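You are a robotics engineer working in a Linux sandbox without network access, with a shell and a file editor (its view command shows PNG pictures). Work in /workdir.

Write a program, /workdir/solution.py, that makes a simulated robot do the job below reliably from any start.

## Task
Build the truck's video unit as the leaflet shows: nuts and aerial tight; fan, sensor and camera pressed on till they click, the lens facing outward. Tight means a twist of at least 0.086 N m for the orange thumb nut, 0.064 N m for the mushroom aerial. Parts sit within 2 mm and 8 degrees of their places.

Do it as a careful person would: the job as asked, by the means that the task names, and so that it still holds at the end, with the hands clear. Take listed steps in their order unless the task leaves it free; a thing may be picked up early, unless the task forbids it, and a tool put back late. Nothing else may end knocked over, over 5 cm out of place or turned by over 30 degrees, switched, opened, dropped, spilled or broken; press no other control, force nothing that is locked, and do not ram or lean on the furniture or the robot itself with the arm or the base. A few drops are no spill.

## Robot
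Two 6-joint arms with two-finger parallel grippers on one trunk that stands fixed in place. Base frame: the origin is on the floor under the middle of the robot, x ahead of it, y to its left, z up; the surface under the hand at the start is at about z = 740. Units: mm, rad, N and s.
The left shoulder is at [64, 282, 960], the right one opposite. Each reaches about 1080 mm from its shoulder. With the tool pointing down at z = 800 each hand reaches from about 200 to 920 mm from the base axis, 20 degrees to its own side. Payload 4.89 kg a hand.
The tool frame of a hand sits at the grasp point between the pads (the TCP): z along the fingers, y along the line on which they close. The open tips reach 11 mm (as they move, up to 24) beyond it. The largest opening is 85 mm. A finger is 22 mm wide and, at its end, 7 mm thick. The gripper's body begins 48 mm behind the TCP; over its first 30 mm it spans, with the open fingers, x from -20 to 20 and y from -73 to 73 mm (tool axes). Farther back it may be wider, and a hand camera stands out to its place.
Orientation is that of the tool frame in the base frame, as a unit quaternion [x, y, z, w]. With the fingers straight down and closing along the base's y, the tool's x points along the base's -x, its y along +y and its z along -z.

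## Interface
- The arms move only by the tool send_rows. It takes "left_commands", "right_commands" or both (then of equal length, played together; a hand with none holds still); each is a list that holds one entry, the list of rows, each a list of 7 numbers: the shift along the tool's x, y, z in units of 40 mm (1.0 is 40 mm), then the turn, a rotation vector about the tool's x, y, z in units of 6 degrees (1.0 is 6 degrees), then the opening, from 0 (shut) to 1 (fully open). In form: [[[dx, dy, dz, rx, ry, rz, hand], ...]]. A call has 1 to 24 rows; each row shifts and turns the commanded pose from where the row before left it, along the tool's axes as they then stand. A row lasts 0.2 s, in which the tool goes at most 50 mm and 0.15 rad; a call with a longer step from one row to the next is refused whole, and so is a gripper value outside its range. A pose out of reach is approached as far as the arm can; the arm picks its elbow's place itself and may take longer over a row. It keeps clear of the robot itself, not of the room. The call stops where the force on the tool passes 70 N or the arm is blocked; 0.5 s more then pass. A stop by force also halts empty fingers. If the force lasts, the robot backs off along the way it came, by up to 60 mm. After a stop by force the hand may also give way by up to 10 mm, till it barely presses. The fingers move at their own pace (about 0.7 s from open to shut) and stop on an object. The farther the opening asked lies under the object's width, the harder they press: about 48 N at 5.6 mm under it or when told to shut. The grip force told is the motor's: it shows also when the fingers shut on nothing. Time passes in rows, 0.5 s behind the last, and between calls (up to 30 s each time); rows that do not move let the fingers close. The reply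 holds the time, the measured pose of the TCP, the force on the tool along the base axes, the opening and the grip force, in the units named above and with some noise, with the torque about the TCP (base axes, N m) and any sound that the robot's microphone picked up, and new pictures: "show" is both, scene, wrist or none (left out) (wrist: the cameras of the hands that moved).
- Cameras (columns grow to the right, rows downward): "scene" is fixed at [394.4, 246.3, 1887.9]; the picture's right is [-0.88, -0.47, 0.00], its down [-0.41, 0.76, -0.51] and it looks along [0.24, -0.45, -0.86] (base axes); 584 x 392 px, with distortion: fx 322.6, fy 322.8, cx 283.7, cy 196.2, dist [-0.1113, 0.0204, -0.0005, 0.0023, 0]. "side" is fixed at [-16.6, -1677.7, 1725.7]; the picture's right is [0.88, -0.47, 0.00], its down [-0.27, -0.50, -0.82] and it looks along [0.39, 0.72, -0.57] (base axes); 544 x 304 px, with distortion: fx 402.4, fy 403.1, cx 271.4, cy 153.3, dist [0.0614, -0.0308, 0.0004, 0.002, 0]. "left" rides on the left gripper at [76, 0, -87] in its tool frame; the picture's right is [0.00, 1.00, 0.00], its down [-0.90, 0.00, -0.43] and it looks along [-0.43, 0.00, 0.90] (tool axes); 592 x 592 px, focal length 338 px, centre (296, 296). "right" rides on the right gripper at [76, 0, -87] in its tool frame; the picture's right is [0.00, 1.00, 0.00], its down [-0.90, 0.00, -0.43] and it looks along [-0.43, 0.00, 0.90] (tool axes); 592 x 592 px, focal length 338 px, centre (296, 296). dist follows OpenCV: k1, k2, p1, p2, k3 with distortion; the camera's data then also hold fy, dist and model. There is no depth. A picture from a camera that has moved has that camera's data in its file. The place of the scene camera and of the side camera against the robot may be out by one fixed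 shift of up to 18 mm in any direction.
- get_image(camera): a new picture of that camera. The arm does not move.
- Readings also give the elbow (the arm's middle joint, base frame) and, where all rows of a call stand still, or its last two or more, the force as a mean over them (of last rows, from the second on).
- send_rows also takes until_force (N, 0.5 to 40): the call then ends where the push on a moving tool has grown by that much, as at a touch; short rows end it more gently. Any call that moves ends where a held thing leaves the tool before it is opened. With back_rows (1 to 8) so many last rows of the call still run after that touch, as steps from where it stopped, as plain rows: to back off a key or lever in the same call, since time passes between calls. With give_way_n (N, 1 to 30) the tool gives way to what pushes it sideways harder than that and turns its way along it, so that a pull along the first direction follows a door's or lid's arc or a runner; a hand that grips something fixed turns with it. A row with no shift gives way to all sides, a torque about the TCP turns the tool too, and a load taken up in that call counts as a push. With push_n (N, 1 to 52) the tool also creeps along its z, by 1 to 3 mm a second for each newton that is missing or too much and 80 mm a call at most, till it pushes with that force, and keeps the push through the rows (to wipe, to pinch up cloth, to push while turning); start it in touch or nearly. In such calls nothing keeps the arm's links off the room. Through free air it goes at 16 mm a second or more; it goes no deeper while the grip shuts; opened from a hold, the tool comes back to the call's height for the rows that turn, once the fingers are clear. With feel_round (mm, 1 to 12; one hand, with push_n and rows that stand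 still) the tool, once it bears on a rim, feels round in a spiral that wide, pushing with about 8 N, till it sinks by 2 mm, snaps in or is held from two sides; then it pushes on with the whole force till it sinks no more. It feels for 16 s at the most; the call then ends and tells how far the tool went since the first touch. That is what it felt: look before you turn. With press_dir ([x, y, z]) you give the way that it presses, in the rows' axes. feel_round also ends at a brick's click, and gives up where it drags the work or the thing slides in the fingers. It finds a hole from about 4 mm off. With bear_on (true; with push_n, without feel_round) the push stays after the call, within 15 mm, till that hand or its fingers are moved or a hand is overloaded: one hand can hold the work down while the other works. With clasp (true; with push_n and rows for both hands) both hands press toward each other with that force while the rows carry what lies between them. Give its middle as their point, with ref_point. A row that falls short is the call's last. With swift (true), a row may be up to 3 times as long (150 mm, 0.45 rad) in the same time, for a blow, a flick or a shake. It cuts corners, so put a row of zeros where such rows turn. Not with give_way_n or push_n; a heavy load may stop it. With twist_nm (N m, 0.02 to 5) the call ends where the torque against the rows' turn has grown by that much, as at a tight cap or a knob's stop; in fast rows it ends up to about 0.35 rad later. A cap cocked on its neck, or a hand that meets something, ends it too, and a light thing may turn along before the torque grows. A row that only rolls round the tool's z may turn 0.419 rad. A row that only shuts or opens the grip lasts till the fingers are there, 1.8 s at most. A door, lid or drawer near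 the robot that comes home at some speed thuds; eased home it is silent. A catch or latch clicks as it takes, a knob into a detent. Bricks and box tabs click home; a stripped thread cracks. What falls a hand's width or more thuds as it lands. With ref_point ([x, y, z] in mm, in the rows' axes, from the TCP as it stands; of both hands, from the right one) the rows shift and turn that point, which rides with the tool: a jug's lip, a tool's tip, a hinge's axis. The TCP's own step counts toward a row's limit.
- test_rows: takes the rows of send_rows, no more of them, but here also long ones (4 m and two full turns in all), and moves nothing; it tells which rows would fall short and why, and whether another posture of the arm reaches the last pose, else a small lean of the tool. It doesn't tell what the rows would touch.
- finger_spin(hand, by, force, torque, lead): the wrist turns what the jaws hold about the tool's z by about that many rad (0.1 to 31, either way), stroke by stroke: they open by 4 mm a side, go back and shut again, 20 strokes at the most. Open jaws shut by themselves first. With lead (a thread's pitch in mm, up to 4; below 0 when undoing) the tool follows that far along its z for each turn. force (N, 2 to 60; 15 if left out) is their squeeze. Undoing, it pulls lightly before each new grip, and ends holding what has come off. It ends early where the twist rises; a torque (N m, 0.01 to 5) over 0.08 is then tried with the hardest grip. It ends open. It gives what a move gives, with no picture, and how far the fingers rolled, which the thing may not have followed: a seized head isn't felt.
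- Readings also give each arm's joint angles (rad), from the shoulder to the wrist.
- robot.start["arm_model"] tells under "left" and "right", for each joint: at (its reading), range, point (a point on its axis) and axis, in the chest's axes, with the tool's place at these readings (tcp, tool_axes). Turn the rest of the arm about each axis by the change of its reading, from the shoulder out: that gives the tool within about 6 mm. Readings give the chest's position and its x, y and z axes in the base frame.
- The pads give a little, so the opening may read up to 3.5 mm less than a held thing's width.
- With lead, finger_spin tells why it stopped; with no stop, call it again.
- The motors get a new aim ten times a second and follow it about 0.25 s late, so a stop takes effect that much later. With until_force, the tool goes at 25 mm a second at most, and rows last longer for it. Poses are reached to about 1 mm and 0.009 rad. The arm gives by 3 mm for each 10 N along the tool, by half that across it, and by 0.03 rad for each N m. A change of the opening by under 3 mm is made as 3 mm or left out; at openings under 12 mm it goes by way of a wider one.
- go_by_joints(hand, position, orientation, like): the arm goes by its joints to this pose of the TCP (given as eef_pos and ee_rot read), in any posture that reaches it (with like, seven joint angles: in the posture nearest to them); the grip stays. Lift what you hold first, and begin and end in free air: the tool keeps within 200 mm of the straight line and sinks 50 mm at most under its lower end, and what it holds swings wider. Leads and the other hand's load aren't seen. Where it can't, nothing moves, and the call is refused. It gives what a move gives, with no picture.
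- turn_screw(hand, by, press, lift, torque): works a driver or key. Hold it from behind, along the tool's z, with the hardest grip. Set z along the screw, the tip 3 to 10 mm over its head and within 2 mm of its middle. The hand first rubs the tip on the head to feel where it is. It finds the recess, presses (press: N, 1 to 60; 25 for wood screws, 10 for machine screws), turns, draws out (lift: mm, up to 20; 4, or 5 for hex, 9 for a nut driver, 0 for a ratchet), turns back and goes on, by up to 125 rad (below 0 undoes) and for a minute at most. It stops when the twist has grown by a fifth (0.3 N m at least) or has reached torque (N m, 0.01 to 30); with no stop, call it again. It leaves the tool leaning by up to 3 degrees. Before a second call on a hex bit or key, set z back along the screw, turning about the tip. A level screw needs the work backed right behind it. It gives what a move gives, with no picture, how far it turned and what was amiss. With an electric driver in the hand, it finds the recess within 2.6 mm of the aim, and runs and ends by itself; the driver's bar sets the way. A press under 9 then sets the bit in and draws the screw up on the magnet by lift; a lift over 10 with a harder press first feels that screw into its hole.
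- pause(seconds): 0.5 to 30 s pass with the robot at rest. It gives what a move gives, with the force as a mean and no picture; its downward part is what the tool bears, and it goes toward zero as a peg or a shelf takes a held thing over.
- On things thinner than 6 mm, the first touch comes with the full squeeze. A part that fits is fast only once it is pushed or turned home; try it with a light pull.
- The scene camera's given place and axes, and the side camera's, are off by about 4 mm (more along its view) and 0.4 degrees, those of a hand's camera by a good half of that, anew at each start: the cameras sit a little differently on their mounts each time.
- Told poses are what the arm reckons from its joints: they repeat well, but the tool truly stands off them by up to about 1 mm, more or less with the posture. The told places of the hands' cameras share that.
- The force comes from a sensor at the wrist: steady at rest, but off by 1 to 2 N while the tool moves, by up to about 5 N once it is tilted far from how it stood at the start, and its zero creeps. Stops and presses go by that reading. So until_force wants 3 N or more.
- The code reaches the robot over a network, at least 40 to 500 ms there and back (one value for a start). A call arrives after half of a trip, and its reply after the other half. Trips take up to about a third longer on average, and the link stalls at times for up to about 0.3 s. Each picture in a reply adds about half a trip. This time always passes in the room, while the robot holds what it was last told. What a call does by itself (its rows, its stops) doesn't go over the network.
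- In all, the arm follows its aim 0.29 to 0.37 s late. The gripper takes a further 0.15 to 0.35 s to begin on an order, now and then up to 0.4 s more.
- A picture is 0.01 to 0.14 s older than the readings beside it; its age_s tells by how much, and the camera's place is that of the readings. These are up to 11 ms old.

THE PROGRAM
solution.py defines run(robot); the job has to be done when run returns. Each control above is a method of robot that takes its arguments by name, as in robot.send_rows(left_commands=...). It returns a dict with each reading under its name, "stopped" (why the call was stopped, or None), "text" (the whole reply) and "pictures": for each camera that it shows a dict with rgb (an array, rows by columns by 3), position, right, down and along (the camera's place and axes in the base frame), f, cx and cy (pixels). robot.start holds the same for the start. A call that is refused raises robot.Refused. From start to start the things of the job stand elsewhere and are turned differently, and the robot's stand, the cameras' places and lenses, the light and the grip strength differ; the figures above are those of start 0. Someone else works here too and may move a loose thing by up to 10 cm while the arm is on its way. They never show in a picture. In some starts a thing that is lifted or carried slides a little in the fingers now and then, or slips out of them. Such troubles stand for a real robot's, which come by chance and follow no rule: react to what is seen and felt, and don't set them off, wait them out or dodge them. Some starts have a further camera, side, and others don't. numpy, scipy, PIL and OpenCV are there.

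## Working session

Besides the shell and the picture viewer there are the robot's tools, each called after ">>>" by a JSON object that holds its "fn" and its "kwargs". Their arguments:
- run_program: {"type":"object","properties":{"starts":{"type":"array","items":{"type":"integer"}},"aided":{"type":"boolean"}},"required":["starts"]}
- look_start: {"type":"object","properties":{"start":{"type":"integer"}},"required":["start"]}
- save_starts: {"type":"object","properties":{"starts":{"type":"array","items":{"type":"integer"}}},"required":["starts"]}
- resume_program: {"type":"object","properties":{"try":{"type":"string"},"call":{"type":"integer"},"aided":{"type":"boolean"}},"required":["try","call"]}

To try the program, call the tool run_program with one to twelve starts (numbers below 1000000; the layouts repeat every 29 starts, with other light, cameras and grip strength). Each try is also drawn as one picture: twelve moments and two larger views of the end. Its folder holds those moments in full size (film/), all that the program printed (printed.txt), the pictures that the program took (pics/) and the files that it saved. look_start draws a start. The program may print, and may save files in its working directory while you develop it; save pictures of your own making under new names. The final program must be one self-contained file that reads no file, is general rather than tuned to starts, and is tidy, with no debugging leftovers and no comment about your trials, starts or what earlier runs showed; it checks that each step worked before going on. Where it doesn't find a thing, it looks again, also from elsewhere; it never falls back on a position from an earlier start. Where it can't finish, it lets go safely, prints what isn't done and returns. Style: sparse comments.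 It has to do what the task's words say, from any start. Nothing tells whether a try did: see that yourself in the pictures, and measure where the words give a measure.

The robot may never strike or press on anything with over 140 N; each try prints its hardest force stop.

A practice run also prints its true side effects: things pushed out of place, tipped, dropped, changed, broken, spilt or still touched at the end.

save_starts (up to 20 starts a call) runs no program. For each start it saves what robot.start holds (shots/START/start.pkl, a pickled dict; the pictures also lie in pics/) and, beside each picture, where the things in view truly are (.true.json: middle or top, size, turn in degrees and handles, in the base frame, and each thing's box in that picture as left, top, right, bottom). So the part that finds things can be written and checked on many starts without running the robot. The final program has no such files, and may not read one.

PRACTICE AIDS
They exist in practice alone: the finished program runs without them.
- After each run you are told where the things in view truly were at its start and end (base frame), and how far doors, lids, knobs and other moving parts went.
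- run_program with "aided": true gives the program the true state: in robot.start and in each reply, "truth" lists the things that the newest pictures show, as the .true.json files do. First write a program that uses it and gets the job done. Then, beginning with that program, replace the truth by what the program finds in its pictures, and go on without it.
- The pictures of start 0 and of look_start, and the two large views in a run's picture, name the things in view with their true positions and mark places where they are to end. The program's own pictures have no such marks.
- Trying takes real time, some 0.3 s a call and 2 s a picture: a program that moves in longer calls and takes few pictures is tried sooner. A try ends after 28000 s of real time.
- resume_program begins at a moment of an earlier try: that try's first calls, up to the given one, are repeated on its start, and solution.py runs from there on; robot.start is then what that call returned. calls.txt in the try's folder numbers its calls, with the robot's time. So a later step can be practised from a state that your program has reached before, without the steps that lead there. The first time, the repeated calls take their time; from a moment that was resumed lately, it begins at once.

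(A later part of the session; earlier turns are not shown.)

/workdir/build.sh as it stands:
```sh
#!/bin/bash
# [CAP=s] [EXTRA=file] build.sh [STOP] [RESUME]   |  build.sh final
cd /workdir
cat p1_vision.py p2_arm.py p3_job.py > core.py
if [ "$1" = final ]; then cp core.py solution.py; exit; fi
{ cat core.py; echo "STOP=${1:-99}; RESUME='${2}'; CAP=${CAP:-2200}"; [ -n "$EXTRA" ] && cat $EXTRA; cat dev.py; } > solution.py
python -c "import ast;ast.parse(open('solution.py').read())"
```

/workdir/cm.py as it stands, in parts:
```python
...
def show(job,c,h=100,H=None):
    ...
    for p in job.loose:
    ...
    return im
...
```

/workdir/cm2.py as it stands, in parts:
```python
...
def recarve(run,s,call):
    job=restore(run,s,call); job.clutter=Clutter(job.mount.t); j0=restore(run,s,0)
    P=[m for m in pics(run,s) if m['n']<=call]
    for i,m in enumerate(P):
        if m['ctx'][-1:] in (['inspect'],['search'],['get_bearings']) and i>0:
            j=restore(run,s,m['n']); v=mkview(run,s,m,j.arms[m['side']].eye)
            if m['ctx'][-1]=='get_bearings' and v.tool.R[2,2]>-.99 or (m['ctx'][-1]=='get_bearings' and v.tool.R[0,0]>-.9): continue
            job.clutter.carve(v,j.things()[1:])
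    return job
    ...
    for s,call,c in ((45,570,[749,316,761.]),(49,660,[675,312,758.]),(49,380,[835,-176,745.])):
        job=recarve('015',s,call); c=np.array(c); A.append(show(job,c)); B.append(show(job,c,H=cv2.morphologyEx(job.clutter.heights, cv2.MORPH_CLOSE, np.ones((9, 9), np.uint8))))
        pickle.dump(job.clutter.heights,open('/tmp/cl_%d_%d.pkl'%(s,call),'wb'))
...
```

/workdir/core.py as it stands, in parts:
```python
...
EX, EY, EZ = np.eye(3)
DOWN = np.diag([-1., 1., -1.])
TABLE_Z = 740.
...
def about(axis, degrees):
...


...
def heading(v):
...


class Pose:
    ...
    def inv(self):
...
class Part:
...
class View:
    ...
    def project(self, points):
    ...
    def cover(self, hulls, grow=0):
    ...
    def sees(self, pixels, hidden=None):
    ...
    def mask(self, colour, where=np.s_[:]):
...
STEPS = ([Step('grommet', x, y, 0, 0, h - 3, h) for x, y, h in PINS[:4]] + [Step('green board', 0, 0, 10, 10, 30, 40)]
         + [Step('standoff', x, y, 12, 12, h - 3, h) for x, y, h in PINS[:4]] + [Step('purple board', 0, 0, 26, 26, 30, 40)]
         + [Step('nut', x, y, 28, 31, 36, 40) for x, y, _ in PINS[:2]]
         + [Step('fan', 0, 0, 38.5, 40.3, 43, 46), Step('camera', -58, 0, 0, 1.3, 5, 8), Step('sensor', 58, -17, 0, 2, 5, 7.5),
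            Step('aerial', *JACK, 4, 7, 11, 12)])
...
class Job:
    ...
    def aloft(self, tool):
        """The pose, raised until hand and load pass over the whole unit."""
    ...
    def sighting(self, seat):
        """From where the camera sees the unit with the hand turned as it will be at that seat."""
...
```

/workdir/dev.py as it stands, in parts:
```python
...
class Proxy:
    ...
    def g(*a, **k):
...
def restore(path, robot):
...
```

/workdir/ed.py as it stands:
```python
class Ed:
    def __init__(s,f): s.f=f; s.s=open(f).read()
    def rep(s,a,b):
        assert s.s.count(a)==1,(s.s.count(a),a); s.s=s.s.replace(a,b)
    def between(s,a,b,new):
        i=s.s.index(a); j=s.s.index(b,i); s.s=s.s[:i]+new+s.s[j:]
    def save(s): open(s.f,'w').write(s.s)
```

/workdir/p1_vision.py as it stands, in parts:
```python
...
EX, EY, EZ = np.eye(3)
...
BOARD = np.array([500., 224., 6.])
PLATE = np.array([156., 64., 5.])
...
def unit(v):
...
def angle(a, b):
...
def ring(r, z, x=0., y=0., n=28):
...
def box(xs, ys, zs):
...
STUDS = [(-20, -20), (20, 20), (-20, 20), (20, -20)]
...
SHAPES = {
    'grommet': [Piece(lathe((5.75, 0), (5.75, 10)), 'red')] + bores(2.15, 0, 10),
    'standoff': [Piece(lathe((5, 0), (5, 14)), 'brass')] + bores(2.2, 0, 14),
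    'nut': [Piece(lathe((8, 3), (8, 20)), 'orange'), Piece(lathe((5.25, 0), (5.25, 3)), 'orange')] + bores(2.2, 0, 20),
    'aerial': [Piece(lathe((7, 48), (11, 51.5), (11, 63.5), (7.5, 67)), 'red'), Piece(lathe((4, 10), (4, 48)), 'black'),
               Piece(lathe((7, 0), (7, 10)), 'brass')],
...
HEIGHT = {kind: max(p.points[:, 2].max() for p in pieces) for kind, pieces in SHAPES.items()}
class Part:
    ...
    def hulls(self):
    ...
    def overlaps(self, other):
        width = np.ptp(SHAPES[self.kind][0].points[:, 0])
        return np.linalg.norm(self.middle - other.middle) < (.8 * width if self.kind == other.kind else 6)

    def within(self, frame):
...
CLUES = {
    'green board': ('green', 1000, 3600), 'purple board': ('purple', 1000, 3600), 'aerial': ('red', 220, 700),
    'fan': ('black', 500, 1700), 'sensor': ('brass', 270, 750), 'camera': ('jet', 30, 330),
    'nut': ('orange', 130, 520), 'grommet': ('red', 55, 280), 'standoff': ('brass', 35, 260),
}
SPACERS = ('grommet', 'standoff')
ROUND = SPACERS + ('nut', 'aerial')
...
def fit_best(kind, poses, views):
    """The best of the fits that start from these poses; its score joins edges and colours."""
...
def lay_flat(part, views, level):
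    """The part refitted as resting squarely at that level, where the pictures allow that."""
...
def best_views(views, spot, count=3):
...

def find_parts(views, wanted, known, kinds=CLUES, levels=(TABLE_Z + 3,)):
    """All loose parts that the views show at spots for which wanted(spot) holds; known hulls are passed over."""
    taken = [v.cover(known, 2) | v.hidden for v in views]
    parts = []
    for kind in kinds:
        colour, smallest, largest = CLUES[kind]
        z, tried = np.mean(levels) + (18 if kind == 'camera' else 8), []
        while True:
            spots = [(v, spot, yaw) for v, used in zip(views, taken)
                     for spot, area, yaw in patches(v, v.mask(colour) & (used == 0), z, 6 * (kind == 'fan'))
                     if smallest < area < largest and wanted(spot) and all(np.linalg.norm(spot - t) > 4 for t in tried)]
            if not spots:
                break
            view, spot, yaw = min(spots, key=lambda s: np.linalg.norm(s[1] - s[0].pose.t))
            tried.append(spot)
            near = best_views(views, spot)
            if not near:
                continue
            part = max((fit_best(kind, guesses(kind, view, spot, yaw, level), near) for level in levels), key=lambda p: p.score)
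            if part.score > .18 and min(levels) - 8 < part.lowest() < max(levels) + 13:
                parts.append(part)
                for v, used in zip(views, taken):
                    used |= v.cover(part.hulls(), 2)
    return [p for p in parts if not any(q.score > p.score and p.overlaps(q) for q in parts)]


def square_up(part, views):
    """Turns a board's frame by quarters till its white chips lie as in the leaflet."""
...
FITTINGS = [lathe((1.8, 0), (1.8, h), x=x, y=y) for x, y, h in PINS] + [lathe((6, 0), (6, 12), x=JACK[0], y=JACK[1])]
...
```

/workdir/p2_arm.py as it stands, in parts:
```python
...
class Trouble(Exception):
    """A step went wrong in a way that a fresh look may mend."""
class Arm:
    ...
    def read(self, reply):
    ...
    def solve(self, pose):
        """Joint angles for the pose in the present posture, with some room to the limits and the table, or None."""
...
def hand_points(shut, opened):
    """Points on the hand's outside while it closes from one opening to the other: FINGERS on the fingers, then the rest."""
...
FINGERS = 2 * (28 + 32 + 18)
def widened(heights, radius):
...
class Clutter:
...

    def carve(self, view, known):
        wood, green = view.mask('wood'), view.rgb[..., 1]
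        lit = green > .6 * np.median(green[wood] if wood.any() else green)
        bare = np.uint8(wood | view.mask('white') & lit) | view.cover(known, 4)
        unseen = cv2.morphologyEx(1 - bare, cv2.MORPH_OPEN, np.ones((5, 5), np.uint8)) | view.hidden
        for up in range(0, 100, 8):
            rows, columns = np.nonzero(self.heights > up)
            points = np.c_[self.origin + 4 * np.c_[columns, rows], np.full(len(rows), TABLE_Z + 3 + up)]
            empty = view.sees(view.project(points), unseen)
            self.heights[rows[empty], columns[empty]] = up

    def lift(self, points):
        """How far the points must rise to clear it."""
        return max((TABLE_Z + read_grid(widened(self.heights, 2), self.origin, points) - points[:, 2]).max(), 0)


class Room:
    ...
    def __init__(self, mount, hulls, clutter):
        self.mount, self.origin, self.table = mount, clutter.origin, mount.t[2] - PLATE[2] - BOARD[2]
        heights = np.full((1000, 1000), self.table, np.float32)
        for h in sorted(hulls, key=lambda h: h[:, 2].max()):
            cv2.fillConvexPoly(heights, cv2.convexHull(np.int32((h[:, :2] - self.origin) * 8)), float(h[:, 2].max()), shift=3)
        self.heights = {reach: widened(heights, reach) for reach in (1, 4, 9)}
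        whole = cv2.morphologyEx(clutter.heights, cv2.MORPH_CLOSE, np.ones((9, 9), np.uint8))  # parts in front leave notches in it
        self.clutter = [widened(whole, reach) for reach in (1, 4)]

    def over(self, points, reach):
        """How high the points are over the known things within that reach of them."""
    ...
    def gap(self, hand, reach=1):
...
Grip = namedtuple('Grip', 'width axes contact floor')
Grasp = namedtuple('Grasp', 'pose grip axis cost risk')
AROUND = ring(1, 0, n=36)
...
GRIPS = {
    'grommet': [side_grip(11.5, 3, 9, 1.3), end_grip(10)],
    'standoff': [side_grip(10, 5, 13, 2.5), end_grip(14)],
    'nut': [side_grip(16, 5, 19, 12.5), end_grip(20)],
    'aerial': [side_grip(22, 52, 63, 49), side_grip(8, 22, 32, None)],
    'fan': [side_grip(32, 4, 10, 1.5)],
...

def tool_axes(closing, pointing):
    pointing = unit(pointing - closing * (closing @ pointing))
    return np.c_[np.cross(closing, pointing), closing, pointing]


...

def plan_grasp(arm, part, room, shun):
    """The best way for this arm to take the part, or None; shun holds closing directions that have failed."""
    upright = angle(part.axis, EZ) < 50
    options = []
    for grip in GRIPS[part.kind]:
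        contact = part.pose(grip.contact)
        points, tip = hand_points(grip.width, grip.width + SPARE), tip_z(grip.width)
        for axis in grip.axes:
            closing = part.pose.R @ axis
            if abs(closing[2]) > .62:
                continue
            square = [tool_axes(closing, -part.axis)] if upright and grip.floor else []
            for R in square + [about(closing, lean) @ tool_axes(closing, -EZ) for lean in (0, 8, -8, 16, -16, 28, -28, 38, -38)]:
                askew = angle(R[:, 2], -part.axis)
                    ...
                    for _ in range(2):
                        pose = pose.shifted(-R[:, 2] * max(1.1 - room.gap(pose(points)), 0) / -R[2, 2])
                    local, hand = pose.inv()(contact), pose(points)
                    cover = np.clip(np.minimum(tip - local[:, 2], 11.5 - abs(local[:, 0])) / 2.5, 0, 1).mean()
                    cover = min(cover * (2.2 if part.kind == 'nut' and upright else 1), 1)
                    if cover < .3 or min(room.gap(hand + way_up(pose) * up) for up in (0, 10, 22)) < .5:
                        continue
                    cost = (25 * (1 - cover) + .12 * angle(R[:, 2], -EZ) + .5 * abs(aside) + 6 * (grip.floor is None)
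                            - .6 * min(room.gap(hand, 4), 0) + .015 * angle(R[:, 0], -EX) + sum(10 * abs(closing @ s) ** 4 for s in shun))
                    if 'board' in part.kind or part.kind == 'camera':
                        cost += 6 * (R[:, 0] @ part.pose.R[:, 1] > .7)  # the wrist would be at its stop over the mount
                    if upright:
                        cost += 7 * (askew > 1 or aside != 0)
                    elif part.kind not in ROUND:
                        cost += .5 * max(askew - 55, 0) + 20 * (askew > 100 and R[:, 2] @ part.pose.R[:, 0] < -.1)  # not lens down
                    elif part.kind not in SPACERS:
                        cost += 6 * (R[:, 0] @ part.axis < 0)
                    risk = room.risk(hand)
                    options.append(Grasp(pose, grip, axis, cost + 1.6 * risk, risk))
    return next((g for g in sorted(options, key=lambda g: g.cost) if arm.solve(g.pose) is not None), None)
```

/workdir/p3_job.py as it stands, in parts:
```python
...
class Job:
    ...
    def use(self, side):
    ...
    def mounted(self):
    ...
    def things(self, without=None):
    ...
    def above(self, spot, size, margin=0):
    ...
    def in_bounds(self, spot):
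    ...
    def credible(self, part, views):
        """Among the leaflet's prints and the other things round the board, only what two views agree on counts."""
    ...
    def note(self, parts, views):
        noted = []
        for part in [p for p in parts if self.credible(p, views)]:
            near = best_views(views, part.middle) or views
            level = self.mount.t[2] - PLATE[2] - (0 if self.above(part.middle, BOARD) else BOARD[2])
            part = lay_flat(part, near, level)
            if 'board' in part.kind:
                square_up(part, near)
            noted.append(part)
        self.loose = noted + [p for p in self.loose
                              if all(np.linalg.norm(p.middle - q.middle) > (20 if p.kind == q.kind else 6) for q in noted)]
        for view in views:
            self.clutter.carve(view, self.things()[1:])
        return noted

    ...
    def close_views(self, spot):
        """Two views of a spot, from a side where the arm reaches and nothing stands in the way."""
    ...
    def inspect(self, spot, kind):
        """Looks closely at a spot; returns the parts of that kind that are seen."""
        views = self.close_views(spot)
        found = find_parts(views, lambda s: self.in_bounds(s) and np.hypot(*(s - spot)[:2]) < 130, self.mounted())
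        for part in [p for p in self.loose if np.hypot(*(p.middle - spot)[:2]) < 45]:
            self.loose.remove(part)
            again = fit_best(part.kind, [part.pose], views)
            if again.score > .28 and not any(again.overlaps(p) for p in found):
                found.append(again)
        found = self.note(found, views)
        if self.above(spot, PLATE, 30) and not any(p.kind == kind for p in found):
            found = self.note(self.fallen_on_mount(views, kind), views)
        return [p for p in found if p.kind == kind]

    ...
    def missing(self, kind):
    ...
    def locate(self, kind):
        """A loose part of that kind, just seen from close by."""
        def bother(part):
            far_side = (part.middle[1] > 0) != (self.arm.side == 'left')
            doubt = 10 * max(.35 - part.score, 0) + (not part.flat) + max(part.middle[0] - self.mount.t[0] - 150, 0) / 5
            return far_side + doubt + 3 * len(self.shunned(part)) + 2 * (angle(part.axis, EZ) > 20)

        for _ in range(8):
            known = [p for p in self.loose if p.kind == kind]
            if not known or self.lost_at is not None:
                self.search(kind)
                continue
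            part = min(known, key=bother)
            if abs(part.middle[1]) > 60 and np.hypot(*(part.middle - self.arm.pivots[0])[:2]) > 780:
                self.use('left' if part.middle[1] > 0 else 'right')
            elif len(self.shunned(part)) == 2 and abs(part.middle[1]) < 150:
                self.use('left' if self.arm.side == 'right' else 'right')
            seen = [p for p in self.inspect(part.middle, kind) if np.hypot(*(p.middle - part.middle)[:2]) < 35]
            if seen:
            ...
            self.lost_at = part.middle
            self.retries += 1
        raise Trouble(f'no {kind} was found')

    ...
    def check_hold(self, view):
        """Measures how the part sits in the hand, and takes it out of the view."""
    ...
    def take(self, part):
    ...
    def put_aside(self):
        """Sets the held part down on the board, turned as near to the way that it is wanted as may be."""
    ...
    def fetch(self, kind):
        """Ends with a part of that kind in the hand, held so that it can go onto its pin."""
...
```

View /workdir/v/a.png

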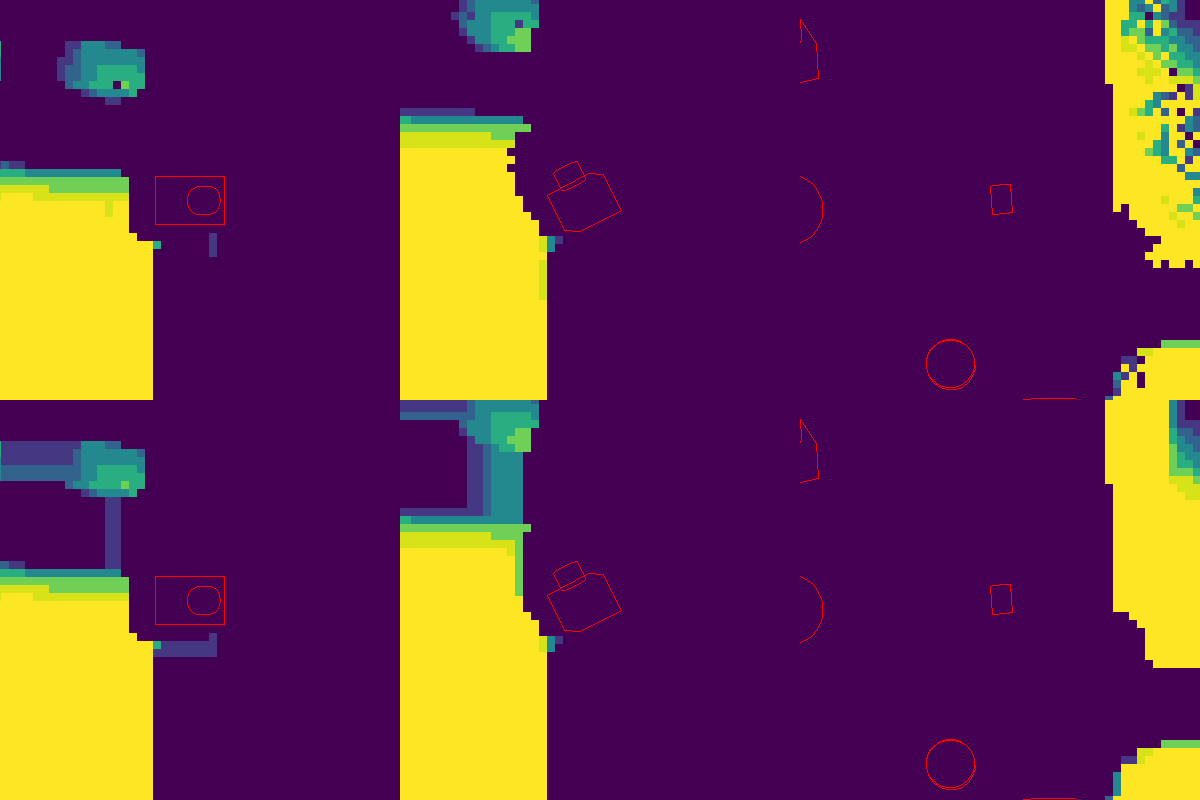

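```bash
cd /workdir && cat > /tmp/e.py <<'E'
from ed import Ed
e=Ed('p2_arm.py')
e.between('    def carve(self, view, known):','    def lift(self','''    def carve(self, view, board, known):
        wood, green, covered = view.mask('wood'), view.rgb[..., 1], view.cover(known, 4)
        lit = green > .6 * np.median(green[wood] if wood.any() else green)
        other = np.uint8(~(wood | view.mask('white') & lit) & (covered == 0))
        unseen = cv2.morphologyEx(other, cv2.MORPH_OPEN, np.ones((5, 5), np.uint8)) | view.hidden
        taken = np.zeros(self.heights.shape, np.uint8)
        for h in [board] + known:
            cv2.fillConvexPoly(taken, cv2.convexHull(np.int32((h[:, :2] - self.origin) * 2)), 1, shift=3)
        taken = widened(taken, 1)
        for up in range(0, 100, 8):
            rows, columns = np.nonzero(self.heights > up)
            pixels = view.project(np.c_[self.origin + 4 * np.c_[columns, rows], np.full(len(rows), TABLE_Z + 3 + up)])
            empty = view.sees(pixels, unseen) & (view.sees(pixels, covered) | (taken[rows, columns] > 0))
            self.heights[rows[empty], columns[empty]] = up

''')
e.rep('''        whole = cv2.morphologyEx(clutter.heights, cv2.MORPH_CLOSE, np.ones((9, 9), np.uint8))  # parts in front leave notches in it
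        self.clutter = [widened(whole, reach) for reach in (1, 4)]
''','''        self.clutter = [widened(cv2.medianBlur(clutter.heights, 3), reach) for reach in (1, 4)]
''')
e.save()
e=Ed('p3_job.py')
e.rep('''        for view in views:
            self.clutter.carve(view, self.things()[1:])
''','''        board, *known = self.things()
        for view in views:
            self.clutter.carve(view, board, known)
''')
e.save()
e=Ed('cm2.py')
e.rep("job.clutter.carve(v,j.things()[1:])","job.clutter.carve(v,j.things()[0],j.things()[1:])")
e.rep("cv2.morphologyEx(job.clutter.heights, cv2.MORPH_CLOSE, np.ones((9, 9), np.uint8))","cv2.medianBlur(job.clutter.heights,3)")
e.rep("A.append(show(job,c)); ","A.append(cv2.resize(show(restore('015',s,0),job.mount.t,400,cv2.medianBlur(recarve('015',s,75).clutter.heights,3)),(400,400),interpolation=cv2.INTER_AREA)); ")
e.save()
E
PYTHONPATH=. python /tmp/e.py; ./build.sh 99; python cm2.py
```

```text
(no output)
```

View /workdir/v/a.png

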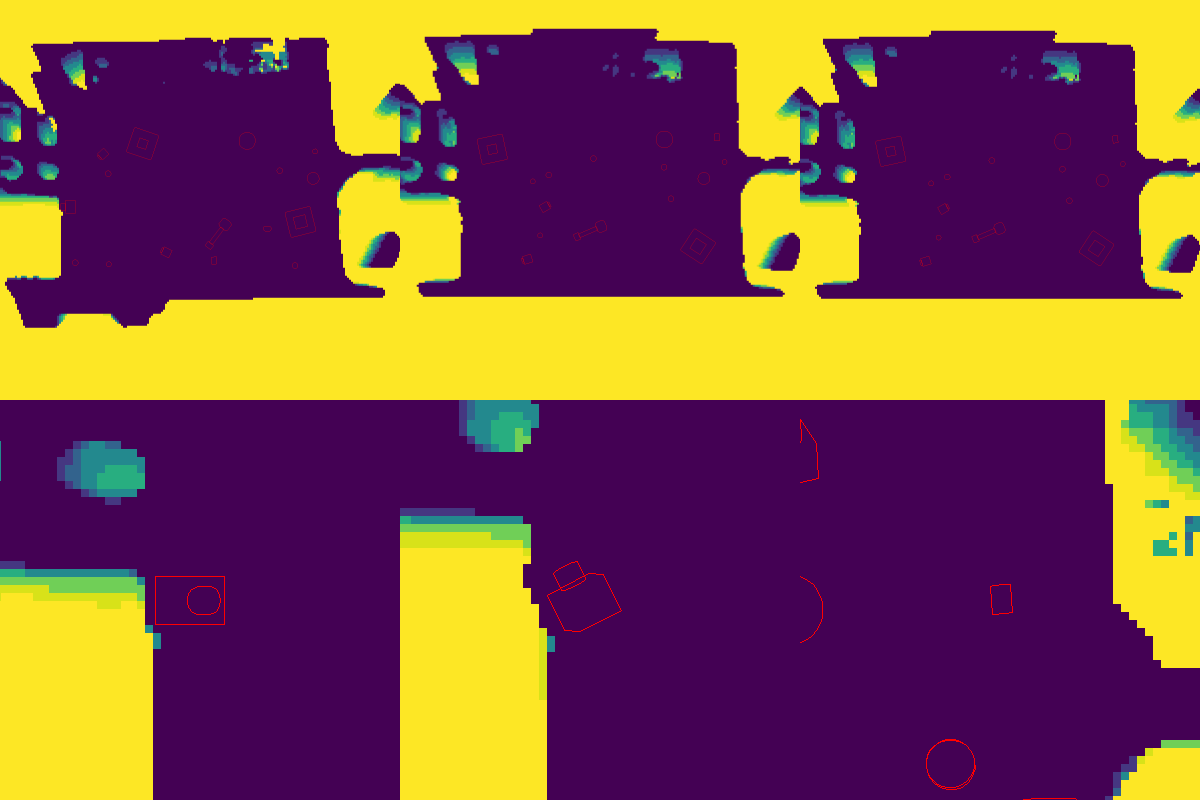

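```bash
cd /workdir && sed -i '/^        taken = widened(taken, 1)$/d' p2_arm.py && ./build.sh 99 && cat > t6.py <<'E'
from rp import *
job=restore('015',45,700); arm=job.arm; print(arm.side,job.mount.t)
job.held=Part('sensor',Pose(DOWN,[0,0,25.1])); step=STEPS[14]
room=job.room(); hand=hand_points(24,31)
for side in ('right','left'):
  arm=job.arms[side]; out=[]
  for yaw in range(0,360,10):
    seat=Pose(about(EZ,yaw),[step.x,step.y,step.bears]); tool=job.mount*seat*job.held.pose.inv()
    short=max(.8-room.gap(tool(hand)),0)
    if short<6: out.append((yaw,round(heading(tool.R[:,0])),round(short,1),[int(arm.solve(p) is not None) for p in (tool,job.aloft(tool),job.sighting(seat))],np.round(job.sighting(seat).t)))
  print(side); [print(' ',o) for o in out]
E
python t6.py
```

```text
right [763.68  57.37 751.12]
right
left
```

```bash
cd /workdir && cat >> t6.py <<'E'
print([fmt for fmt in [(p.kind,np.round(job.mount.inv()(p.middle)),round(p.score,2)) for p in job.loose]])
print([(p.kind,np.round(p.pose.t)) for p in job.placed][-5:])
for yaw in range(0,180,20):
    seat=Pose(about(EZ,yaw),[step.x,step.y,step.bears]); tool=job.mount*seat*job.held.pose.inv(); h=tool(hand)
    o=np.r_[room.over(h[:FINGERS],1),room.over(h[FINGERS:],9)-2]; i=o.argmin(); print(yaw,round(o[i],1),i,np.round(job.mount.inv()(h[i])))
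E
python t6.py; grep -n "< note\|< fallen" runs/015_start45/log.txt | grep -n "aerial" | cut -c1-400 | tail -3
```

```text
right [763.68  57.37 751.12]
right
left
[('grommet', array([-293.,   40.,    1.]), np.float64(0.3)), ('standoff', array([ 18., -92.,   0.]), np.float64(0.19)), ('aerial', array([ 36., -69.,   5.]), np.float64(0.41)), ('sensor', array([179.,  14.,   2.]), 1)]
[('purple board', array([ 0.,  0., 26.])), ('nut', array([-20., -20.,  28.])), ('nut', array([20., 20., 28.])), ('fan', array([ 0.,  0., 38.])), ('camera', array([-58.,   0.,   0.]))]
0 -14.8 105 [ 47. -40.   3.]
20 -14.8 104 [ 54. -39.   3.]
40 -8.3 202 [16.  7. 43.]
60 -8.3 202 [10. -9. 43.]
80 -8.3 201 [13. -9. 43.]
100 -8.3 200 [10. -8. 43.]
120 -14.8 27 [ 44. -38.   3.]
140 -14.8 19 [ 46. -37.   3.]
160 -14.8 11 [ 47. -37.   3.]
38:1484:    < note [<aerial 694.9 25.4 751.5 ax[ 0.81 -0.58  0.04] s0.42 low741.1>, <sensor 747.7 -106.7 753.1 ax[-0. -0.  1.] s0.40 low746.1>]
39:1524:    < note [<aerial 695.5 21.9 756.0 ax[ 0.8  -0.59  0.06] s0.34 low746.1>, <sensor 776.8 -94.0 753.1 ax[-0.  0.  1.] s0.28 low746.1>]
40:1531:    < note [<aerial 695.4 22.3 756.0 ax[ 0.81 -0.59  0.06] s0.38 low746.1>, <sensor 777.0 -93.3 753.1 ax[-0. -0.  1.] s0.41 low746.1>]
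```

```bash
cd /workdir && cat > /tmp/e.py <<'E'
from ed import Ed
e=Ed('p1_vision.py')
e.rep('''        width = np.ptp(SHAPES[self.kind][0].points[:, 0])
        return np.linalg.norm(self.middle - other.middle) < (.8 * width if self.kind == other.kind else 6)
''','''        if self.kind == other.kind:
            return np.linalg.norm(self.middle - other.middle) < .8 * np.ptp(SHAPES[self.kind][0].points[:, 0])
        return any(np.linalg.norm(self.middle - h.mean(0)) < 6 for h in other.hulls())
''')
e.rep('''def find_parts(views, wanted, known, kinds=CLUES, levels=(TABLE_Z + 3,)):''','''def distinct(parts):
    return [p for p in parts if not any(q.score > p.score and p.overlaps(q) for q in parts)]


def find_parts(views, wanted, known, kinds, levels=(TABLE_Z + 3,)):''')
e.rep('''    return [p for p in parts if not any(q.score > p.score and p.overlaps(q) for q in parts)]


def square_up''','''    return distinct(parts)


def square_up''')
e.save()

e=Ed('p2_arm.py')
e.rep('''def tool_axes(closing, pointing):''','''def crosswise_grips(part):
    """Grips across a small part just as it lies, for where the fitting ones have no room."""
    if part.kind not in SPACERS + ('nut', 'camera'):
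        return []
    middle, grips = EZ * HEIGHT[part.kind] / 2, []
    for axis in AROUND @ part.pose.R:
        along = (np.vstack(part.hulls()) - part.middle) @ part.pose.R @ axis
        grips.append(Grip(np.ptp(along), [axis], middle + axis * (along.max() + along.min()) / 2 + ring(3, 0, n=6) @ part.pose.R, None))
    return grips


def tool_axes(closing, pointing):''')
e.rep('''def plan_grasp(arm, part, room, shun):
    """The best way for this arm to take the part, or None; shun holds closing directions that have failed."""
    upright = angle(part.axis, EZ) < 50
    options = []
    for grip in GRIPS[part.kind]:
''','''def grasps(part, grips, room, shun):
    """Yields the ways to take the part with these grips; shun holds hand poses that have failed."""
    upright = angle(part.axis, EZ) < 50
    for grip in grips:
''')
e.rep('''- .6 * min(room.gap(hand, 4), 0) + .015 * angle(R[:, 0], -EX) + sum(10 * abs(closing @ s) ** 4 for s in shun))''',
'''- .6 * min(room.gap(hand, 4), 0) + .015 * angle(R[:, 0], -EX) + sum(likeness_of_holds(pose, s) for s in shun))''')
e.rep('''                    options.append(Grasp(pose, grip, axis, cost + 1.6 * risk, risk))
    return next((g for g in sorted(options, key=lambda g: g.cost) if arm.solve(g.pose) is not None), None)''','''                    yield Grasp(pose, grip, axis, cost + 1.6 * risk, risk)


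def plan_grasp(arm, part, room, shun):
    """The best way for this arm to take the part, or None."""
    def best(options):
        return [next((g for g in sorted(options, key=lambda g: g.cost) if arm.solve(g.pose) is not None), None)]
    return None''')
e.save()
E
echo
```

```text
(no output)
```

```bash
cd /workdir && python - <<'E'
s=open('/tmp/e.py').read()
s=s[:s.index("e.rep('''def plan_grasp")]
s=s.replace("@ part.pose.R, None))","@ part.pose.R, None, 14))")
s+=r'''
e.rep("""# width between the pads, the closing axes, the points that the pads should cover, and how low on the part the tips may go
Grip = namedtuple('Grip', 'width axes contact floor')""","""# width between the pads, the closing axes, the points that the pads should cover, how low on the part the tips may go
# (None for a grip that only serves to move the part), and how unwelcome the grip is
Grip = namedtuple('Grip', 'width axes contact floor cost', defaults=[0])""")
e.rep("return Grip(width, AROUND, box([0], [0], np.linspace(low, high, 6)), floor)","return Grip(width, AROUND, box([0], [0], np.linspace(low, high, 6)), floor, 0 if floor else 6)")
e.rep("ring(3.5, length / 2, n=6), None)","ring(3.5, length / 2, n=6), None, 6)")
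e.rep("(-4, 4), (14, 22)), None)]","(-4, 4), (14, 22)), None, 6)]")
e.rep("shun holds closing directions that have failed.","shun holds the grasps that have failed.")
e.rep("    for grip in GRIPS[part.kind]:","    for grip in GRIPS[part.kind] + crosswise_grips(part):")
e.between("                    cost = (25 * (1 - cover)","                    if 'board' in part.kind or part.kind == 'camera':","""                    cost = (grip.cost + 25 * (1 - cover) + .12 * angle(R[:, 2], -EZ) + .015 * angle(R[:, 0], -EX) + .5 * abs(aside)
                            - .6 * min(room.gap(hand, 4), 0))
                    for failed in filter(None, shun):
                        cost += (closing @ failed.pose.R[:, 1]) ** 4 * (7 + 8 * (np.linalg.norm(pose.t - failed.pose.t) < 3))
""")
e.save()

e=Ed('p3_job.py')
e.between("    def note(self, parts, views):","    # ---- looking","""    def kinds_left(self):
        return [kind for kind in CLUES if any(step.kind == kind for step in STEPS[len(self.placed):])]

    def note(self, parts, views):
        noted = []
        for part in [p for p in parts if self.credible(p, views)]:
            near = best_views(views, part.middle) or views
            level = self.mount.t[2] - sum(size[2] for size in (PLATE, BOARD) if not self.above(part.middle, size))
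            part = lay_flat(part, near, level)
            if 'board' in part.kind:
                square_up(part, near)
            noted.append(part)
        kept = [p for p in self.loose if p.kind in self.kinds_left()
                and not any(p.overlaps(q) or p.kind == q.kind and np.linalg.norm(p.middle - q.middle) < 20 for q in noted)]
        noted = [p for p in noted if not any(p.overlaps(q) for q in kept)]
        self.loose = noted + kept
        board, *known = self.things()
        for view in views:
            self.clutter.carve(view, board, known)
        return noted

""")
e.rep("find_parts(views, self.in_bounds, self.mounted())","find_parts(views, self.in_bounds, self.mounted(), self.kinds_left())")
e.between("    def inspect(self, spot, kind):","    def missing(self",'''    def inspect(self, spot, kind):
        """Looks closely at a spot; returns the parts of that kind that are seen."""
        views = self.close_views(spot)
        found = find_parts(views, lambda s: self.in_bounds(s) and apart(s, spot) < 130, self.mounted(), self.kinds_left())
        for part in [p for p in self.loose if apart(p.middle, spot) < 45]:
            self.loose.remove(part)
            again = fit_best(part.kind, [part.pose], views)
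            if again.score > .28 and not any(again.overlaps(p) for p in found):
                found.append(again)
        if self.above(spot, PLATE, 0 if any(p.kind == kind for p in found) else 30):
            found = distinct(found + self.fallen_on_mount(views, kind, [p for p in found + self.loose if p.kind != kind]))
        return [p for p in self.note(found, views) if p.kind == kind]

    def fallen_on_mount(self, views, kind, others):
        alike = [p.within(self.mount) for p in self.placed if CLUES[p.kind][0] == CLUES[kind][0]]
        known = [self.mount(FITTINGS[-1])] + [h for p in alike + others for h in p.hulls()]
        found = find_parts(views, lambda s: self.above(s, PLATE, 30), known, [kind], self.mount.t[2] + np.array([0, 12, 26, 38]))
        return [p for p in found if p.score > .25 and all(apart(p.middle, self.mount([x, y, 0])) > 4 for x, y in STUDS)]

''')
e.between("            part = min(known, key=bother)","    def check_hold(self",'''            part = min(known, key=bother)
            if seen := self.look_again(part):
                return seen
            self.lost_at = part.middle
            self.retries += 1
        raise Trouble(f'no {kind} was found')

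    def look_again(self, part):
        """The part as it shows from close by, to the arm that is to take it, or None if it is gone."""
        if abs(part.middle[1]) > 60 and apart(part.middle, self.arm.pivots[0]) > 780:
            self.use('left' if part.middle[1] > 0 else 'right')
        elif len(self.shunned(part)) == 2 and abs(part.middle[1]) < 150:
            self.use('left' if self.arm.side == 'right' else 'right')
        seen = [p for p in self.inspect(part.middle, part.kind) if apart(p.middle, part.middle) < 35]
        return min(seen, key=lambda p: apart(p.middle, part.middle), default=None)

    def shunned(self, part):
        return [grasp for spot, grasp in self.failed if np.linalg.norm(spot - part.middle) < 12]

''')
e.rep("""        self.failed.append((part.middle, EZ if grasp is None else grasp.pose.R[:, 1]))
        if grasp is None:
            raise""","""        self.failed.append((part.middle, grasp))
        if grasp is None:
            self.cramped_at = part.middle
            raise""")
e.rep("""        if not -3.5 < arm.opening - grasp.grip.width < 1.5:
            raise""","""        least = grasp.grip.width if grasp.grip.floor else min(g.width for g in GRIPS[part.kind]) - 1
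        if not least - 3.5 < arm.opening < grasp.grip.width + 1.5:
            raise""")
e.rep("grasp, arm.opening, None","grasp, min(arm.opening, least), None")
e.rep("across = EY if abs(axis[1]) < .5 else EX","across = EY if abs(axis[1]) < .2 else unit(np.cross(axis, EZ))")
e.rep("    def slant(self):",'''    def shift(self, part):
        if part := self.look_again(part):
            self.take(part)
            self.put_aside()

    def could_roll_off(self, part):
        body, way = part.hulls()[0].mean(0), 12 * unit(np.cross(part.axis, EZ))
        on_board = [self.above(body + s * way, BOARD) for s in (-1, 0, 1)]
        return part.kind in ROUND and abs(part.axis[2]) < .2 and on_board[1] and not all(on_board)

    def tidy(self):
        """Moves the parts that a nudge would roll off the board, and one that has been in the hand's way."""
        spot, self.cramped_at = self.cramped_at, None
        if spot is not None:
            others = [(min(apart(h.mean(0), spot) for h in p.hulls()), i) for i, p in enumerate(self.loose) if apart(p.middle, spot) > 4]
            if others and min(others)[0] < 65:
                self.shift(self.loose[min(others)[1]])
        for part in [p for p in self.loose if self.could_roll_off(p) and not self.shunned(p)]:
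            self.shift(part)

    def slant(self):''')
e.rep("""        self.put_aside()
        raise Trouble(f'the {step.kind} does not reach""","""        self.cramped_at = self.mount([step.x, step.y, 0])
        self.put_aside()
        raise Trouble(f'the {step.kind} does not reach""")
e.rep("""            if not self.held:
                self.fetch(step.kind)
""","""            if self.held and not (self.held.kind == step.kind and self.grasp.grip.floor):
                self.put_aside()
            if not self.held:
                self.tidy()
                self.fetch(step.kind)
""")
e.rep("self.grasp = self.lost_at = None","self.grasp = self.lost_at = self.cramped_at = None")
e.save()
e=Ed('p1_vision.py')
e.rep("def heading(v):",'''def apart(a, b):
    """The distance as seen from above."""
    return np.hypot(*(a - b)[:2])


def heading(v):''')
e.rep("""    apart = piece.points.mean(0) - other.points.mean(0)
    k = np.argmax(abs(apart))
    return np.sign(apart[k]) * eye[k] > (np.sign(apart[k]) * piece.points[:, k]).min()""","""    between = piece.points.mean(0) - other.points.mean(0)
    k = np.argmax(abs(between))
    return np.sign(between[k]) * eye[k] > (np.sign(between[k]) * piece.points[:, k]).min()""")
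e.save()
'''
open('/tmp/e.py','w').write(s)
E
cp p1_vision.py /tmp/p1.bak; cp p2_arm.py /tmp/p2.bak; cp p3_job.py /tmp/p3.bak; PYTHONPATH=. python /tmp/e.py
```

```text
  File "<stdin>", line 45
    e.between("    def inspect(self, spot, kind):","    def missing(self",'''    def inspect(self, spot, kind):
                                                                                 ^^^
SyntaxError: invalid syntax
```

```bash
cd /workdir && python - <<'E'
s=open('/tmp/e.py').read()
s=s[:s.index("e.rep('''def plan_grasp")]
s=s.replace("@ part.pose.R, None))","@ part.pose.R, None, 14))")
open('/tmp/e.py','w').write(s)
E
cat >> /tmp/e.py <<'E'
e.rep("""# width between the pads, the closing axes, the points that the pads should cover, and how low on the part the tips may go
Grip = namedtuple('Grip', 'width axes contact floor')""","""# width between the pads, the closing axes, the points that the pads should cover, how low on the part the tips may go
# (None for a grip that only serves to move the part), and how unwelcome the grip is
Grip = namedtuple('Grip', 'width axes contact floor cost', defaults=[0])""")
e.rep("return Grip(width, AROUND, box([0], [0], np.linspace(low, high, 6)), floor)","return Grip(width, AROUND, box([0], [0], np.linspace(low, high, 6)), floor, 0 if floor else 6)")
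e.rep("ring(3.5, length / 2, n=6), None)","ring(3.5, length / 2, n=6), None, 6)")
e.rep("(-4, 4), (14, 22)), None)]","(-4, 4), (14, 22)), None, 6)]")
e.rep("shun holds closing directions that have failed.","shun holds the grasps that have failed.")
e.rep("    for grip in GRIPS[part.kind]:","    for grip in GRIPS[part.kind] + crosswise_grips(part):")
e.between("                    cost = (25 * (1 - cover)","                    if 'board' in part.kind or part.kind == 'camera':","""                    cost = (grip.cost + 25 * (1 - cover) + .12 * angle(R[:, 2], -EZ) + .015 * angle(R[:, 0], -EX) + .5 * abs(aside)
                            - .6 * min(room.gap(hand, 4), 0))
                    for failed in filter(None, shun):
                        cost += (closing @ failed.pose.R[:, 1]) ** 4 * (7 + 8 * (np.linalg.norm(pose.t - failed.pose.t) < 3))
""")
e.save()

e=Ed('p3_job.py')
e.between("    def note(self, parts, views):","    # ---- looking","""    def kinds_left(self):
        return [kind for kind in CLUES if any(step.kind == kind for step in STEPS[len(self.placed):])]

    def note(self, parts, views):
        noted = []
        for part in [p for p in parts if self.credible(p, views)]:
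            near = best_views(views, part.middle) or views
            level = self.mount.t[2] - sum(size[2] for size in (PLATE, BOARD) if not self.above(part.middle, size))
            part = lay_flat(part, near, level)
            if 'board' in part.kind:
                square_up(part, near)
            noted.append(part)
        kept = [p for p in self.loose if p.kind in self.kinds_left()
                and not any(p.overlaps(q) or p.kind == q.kind and np.linalg.norm(p.middle - q.middle) < 20 for q in noted)]
        noted = [p for p in noted if not any(p.overlaps(q) for q in kept)]
        self.loose = noted + kept
        board, *known = self.things()
        for view in views:
            self.clutter.carve(view, board, known)
        return noted

""")
e.rep("find_parts(views, self.in_bounds, self.mounted())","find_parts(views, self.in_bounds, self.mounted(), self.kinds_left())")
e.between("    def inspect(self, spot, kind):","    def missing(self",'''    def inspect(self, spot, kind):
        """Looks closely at a spot; returns the parts of that kind that are seen."""
        views = self.close_views(spot)
        found = find_parts(views, lambda s: self.in_bounds(s) and apart(s, spot) < 130, self.mounted(), self.kinds_left())
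        for part in [p for p in self.loose if apart(p.middle, spot) < 45]:
            self.loose.remove(part)
            again = fit_best(part.kind, [part.pose], views)
            if again.score > .28 and not any(again.overlaps(p) for p in found):
                found.append(again)
        if self.above(spot, PLATE, 0 if any(p.kind == kind for p in found) else 30):
            found = distinct(found + self.fallen_on_mount(views, kind, [p for p in found + self.loose if p.kind != kind]))
        return [p for p in self.note(found, views) if p.kind == kind]

    def fallen_on_mount(self, views, kind, others):
        alike = [p.within(self.mount) for p in self.placed if CLUES[p.kind][0] == CLUES[kind][0]]
        known = [self.mount(FITTINGS[-1])] + [h for p in alike + others for h in p.hulls()]
        found = find_parts(views, lambda s: self.above(s, PLATE, 30), known, [kind], self.mount.t[2] + np.array([0, 12, 26, 38]))
        return [p for p in found if p.score > .25 and all(apart(p.middle, self.mount([x, y, 0])) > 4 for x, y in STUDS)]

''')
e.between("            part = min(known, key=bother)","    def check_hold(self",'''            part = min(known, key=bother)
            if seen := self.look_again(part):
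                return seen
            self.lost_at = part.middle
            self.retries += 1
        raise Trouble(f'no {kind} was found')

    def look_again(self, part):
        """The part as it shows from close by, to the arm that is to take it, or None if it is gone."""
        if abs(part.middle[1]) > 60 and apart(part.middle, self.arm.pivots[0]) > 780:
            self.use('left' if part.middle[1] > 0 else 'right')
        elif len(self.shunned(part)) == 2 and abs(part.middle[1]) < 150:
            self.use('left' if self.arm.side == 'right' else 'right')
        seen = [p for p in self.inspect(part.middle, part.kind) if apart(p.middle, part.middle) < 35]
        return min(seen, key=lambda p: apart(p.middle, part.middle), default=None)

    def shunned(self, part):
        return [grasp for spot, grasp in self.failed if np.linalg.norm(spot - part.middle) < 12]

''')
e.rep("""        self.failed.append((part.middle, EZ if grasp is None else grasp.pose.R[:, 1]))
        if grasp is None:
            raise""","""        self.failed.append((part.middle, grasp))
        if grasp is None:
            self.cramped_at = part.middle
            raise""")
e.rep("""        if not -3.5 < arm.opening - grasp.grip.width < 1.5:
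            raise""","""        least = grasp.grip.width if grasp.grip.floor else min(g.width for g in GRIPS[part.kind]) - 1
        if not least - 3.5 < arm.opening < grasp.grip.width + 1.5:
            raise""")
e.rep("grasp, arm.opening, None","grasp, min(arm.opening, least), None")
e.rep("across = EY if abs(axis[1]) < .5 else EX","across = EY if abs(axis[1]) < .2 else unit(np.cross(axis, EZ))")
e.rep("    def slant(self):",'''    def shift(self, part):
        if part := self.look_again(part):
            self.take(part)
            self.put_aside()

    def could_roll_off(self, part):
        body, way = part.hulls()[0].mean(0), 12 * unit(np.cross(part.axis, EZ))
        on_board = [self.above(body + s * way, BOARD) for s in (-1, 0, 1)]
        return part.kind in ROUND and abs(part.axis[2]) < .2 and on_board[1] and not all(on_board)

    def tidy(self):
        """Moves the parts that a nudge would roll off the board, and one that has been in the hand's way."""
        spot, self.cramped_at = self.cramped_at, None
        if spot is not None:
            others = [(min(apart(h.mean(0), spot) for h in p.hulls()), i) for i, p in enumerate(self.loose) if apart(p.middle, spot) > 4]
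            if others and min(others)[0] < 65:
                self.shift(self.loose[min(others)[1]])
        for part in [p for p in self.loose if self.could_roll_off(p) and not self.shunned(p)]:
            self.shift(part)

    def slant(self):''')
e.rep("""        self.put_aside()
        raise Trouble(f'the {step.kind} does not reach""","""        self.cramped_at = self.mount([step.x, step.y, 0])
        self.put_aside()
        raise Trouble(f'the {step.kind} does not reach""")
e.rep("""            if not self.held:
                self.fetch(step.kind)
""","""            if self.held and not (self.held.kind == step.kind and self.grasp.grip.floor):
                self.put_aside()
            if not self.held:
                self.tidy()
                self.fetch(step.kind)
""")
e.rep("self.grasp = self.lost_at = None","self.grasp = self.lost_at = self.cramped_at = None")
e.save()
e=Ed('p1_vision.py')
e.rep("def heading(v):",'''def apart(a, b):
    """The distance as seen from above."""
    return np.hypot(*(a - b)[:2])


def heading(v):''')
e.rep("""    apart = piece.points.mean(0) - other.points.mean(0)
    k = np.argmax(abs(apart))
    return np.sign(apart[k]) * eye[k] > (np.sign(apart[k]) * piece.points[:, k]).min()""","""    between = piece.points.mean(0) - other.points.mean(0)
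    k = np.argmax(abs(between))
    return np.sign(between[k]) * eye[k] > (np.sign(between[k]) * piece.points[:, k]).min()""")
e.save()
E
PYTHONPATH=. python /tmp/e.py && ./build.sh 99 && grep -n "^def plan_grasp" -A48 p2_arm.py
```

```text
Traceback (most recent call last):
  File "/tmp/e.py", line 3, in <module>
    e.rep('''        width = np.ptp(SHAPES[self.kind][0].points[:, 0])
    ~~~~~^^^^^^^^^^^^^^^^^^^^^^^^^^^^^^^^^^^^^^^^^^^^^^^^^^^^^^^^^^^^^
  File "/workdir/ed.py", line 4, in rep
    assert s.s.count(a)==1,(s.s.count(a),a); s.s=s.s.replace(a,b)
           ^^^^^^^^^^^^^^^
AssertionError: (0, '        width = np.ptp(SHAPES[self.kind][0].points[:, 0])\n        return np.linalg.norm(self.middle - other.middle) < (.8 * width if self.kind == other.kind else 6)\n')
```

```bash
cd /workdir && cp /tmp/p1.bak p1_vision.py && cp /tmp/p2.bak p2_arm.py && cp /tmp/p3.bak p3_job.py && grep -c "def grasps\|def distinct" p1_vision.py p2_arm.py; PYTHONPATH=. python /tmp/e.py && ./build.sh 99 && grep -n "^def plan_grasp" -A48 p2_arm.py; grep -n "def carve" -A3 p2_arm.py; git init -q 2>/dev/null; git add p1_vision.py p2_arm.py p3_job.py dev.py && git -c user.name=a -c user.email=a@b commit -qm "after 015" && echo committed
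```

```text
p1_vision.py:0
p2_arm.py:0
292:def plan_grasp(arm, part, room, shun):
293-    """The best way for this arm to take the part, or None; shun holds the grasps that have failed."""
294-    upright = angle(part.axis, EZ) < 50
295-    options = []
296-    for grip in GRIPS[part.kind] + crosswise_grips(part):
297-        contact = part.pose(grip.contact)
298-        points, tip = hand_points(grip.width, grip.width + SPARE), tip_z(grip.width)
299-        for axis in grip.axes:
300-            closing = part.pose.R @ axis
301-            if abs(closing[2]) > .62:
302-                continue
303-            square = [tool_axes(closing, -part.axis)] if upright and grip.floor else []
304-            for R in square + [about(closing, lean) @ tool_axes(closing, -EZ) for lean in (0, 8, -8, 16, -16, 28, -28, 38, -38)]:
305-                askew = angle(R[:, 2], -part.axis)
306-                for aside in (0, 6, -6):
307-                    depth = (contact @ R[:, 2]).max() - contact.mean(0) @ R[:, 2] + min(.45 * grip.width + 2, 7)
308-                    pose = Pose(R, contact.mean(0) + R @ [aside, 0, depth - tip])
309-                    if square:
310-                        pose = pose.shifted(R[:, 2] * min(part.pose.inv()(pose(points[:28]))[:, 2].min() - grip.floor, 0))
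311-                    for _ in range(2):
312-                        pose = pose.shifted(-R[:, 2] * max(1.1 - room.gap(pose(points)), 0) / -R[2, 2])
313-                    local, hand = pose.inv()(contact), pose(points)
314-                    cover = np.clip(np.minimum(tip - local[:, 2], 11.5 - abs(local[:, 0])) / 2.5, 0, 1).mean()
315-                    cover = min(cover * (2.2 if part.kind == 'nut' and upright else 1), 1)
316-                    if cover < .3 or min(room.gap(hand + way_up(pose) * up) for up in (0, 10, 22)) < .5:
317-                        continue
318-                    cost = (grip.cost + 25 * (1 - cover) + .12 * angle(R[:, 2], -EZ) + .015 * angle(R[:, 0], -EX) + .5 * abs(aside)
319-                            - .6 * min(room.gap(hand, 4), 0))
320-                    for failed in filter(None, shun):
321-                        cost += (closing @ failed.pose.R[:, 1]) ** 4 * (7 + 8 * (np.linalg.norm(pose.t - failed.pose.t) < 3))
322-                    if 'board' in part.kind or part.kind == 'camera':
323-                        cost += 6 * (R[:, 0] @ part.pose.R[:, 1] > .7)  # the wrist would be at its stop over the mount
324-                    if upright:
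325-                        cost += 7 * (askew > 1 or aside != 0)
326-                    elif part.kind not in ROUND:
327-                        cost += .5 * max(askew - 55, 0) + 20 * (askew > 100 and R[:, 2] @ part.pose.R[:, 0] < -.1)  # not lens down
328-                    elif part.kind not in SPACERS:
329-                        cost += 6 * (R[:, 0] @ part.axis < 0)
330-                    risk = room.risk(hand)
331-                    options.append(Grasp(pose, grip, axis, cost + 1.6 * risk, risk))
332-    return next((g for g in sorted(options, key=lambda g: g.cost) if arm.solve(g.pose) is not None), None)
190:    def carve(self, view, board, known):
191-        wood, green, covered = view.mask('wood'), view.rgb[..., 1], view.cover(known, 4)
192-        lit = green > .6 * np.median(green[wood] if wood.any() else green)
193-        other = np.uint8(~(wood | view.mask('white') & lit) & (covered == 0))bash: git: command not found
```

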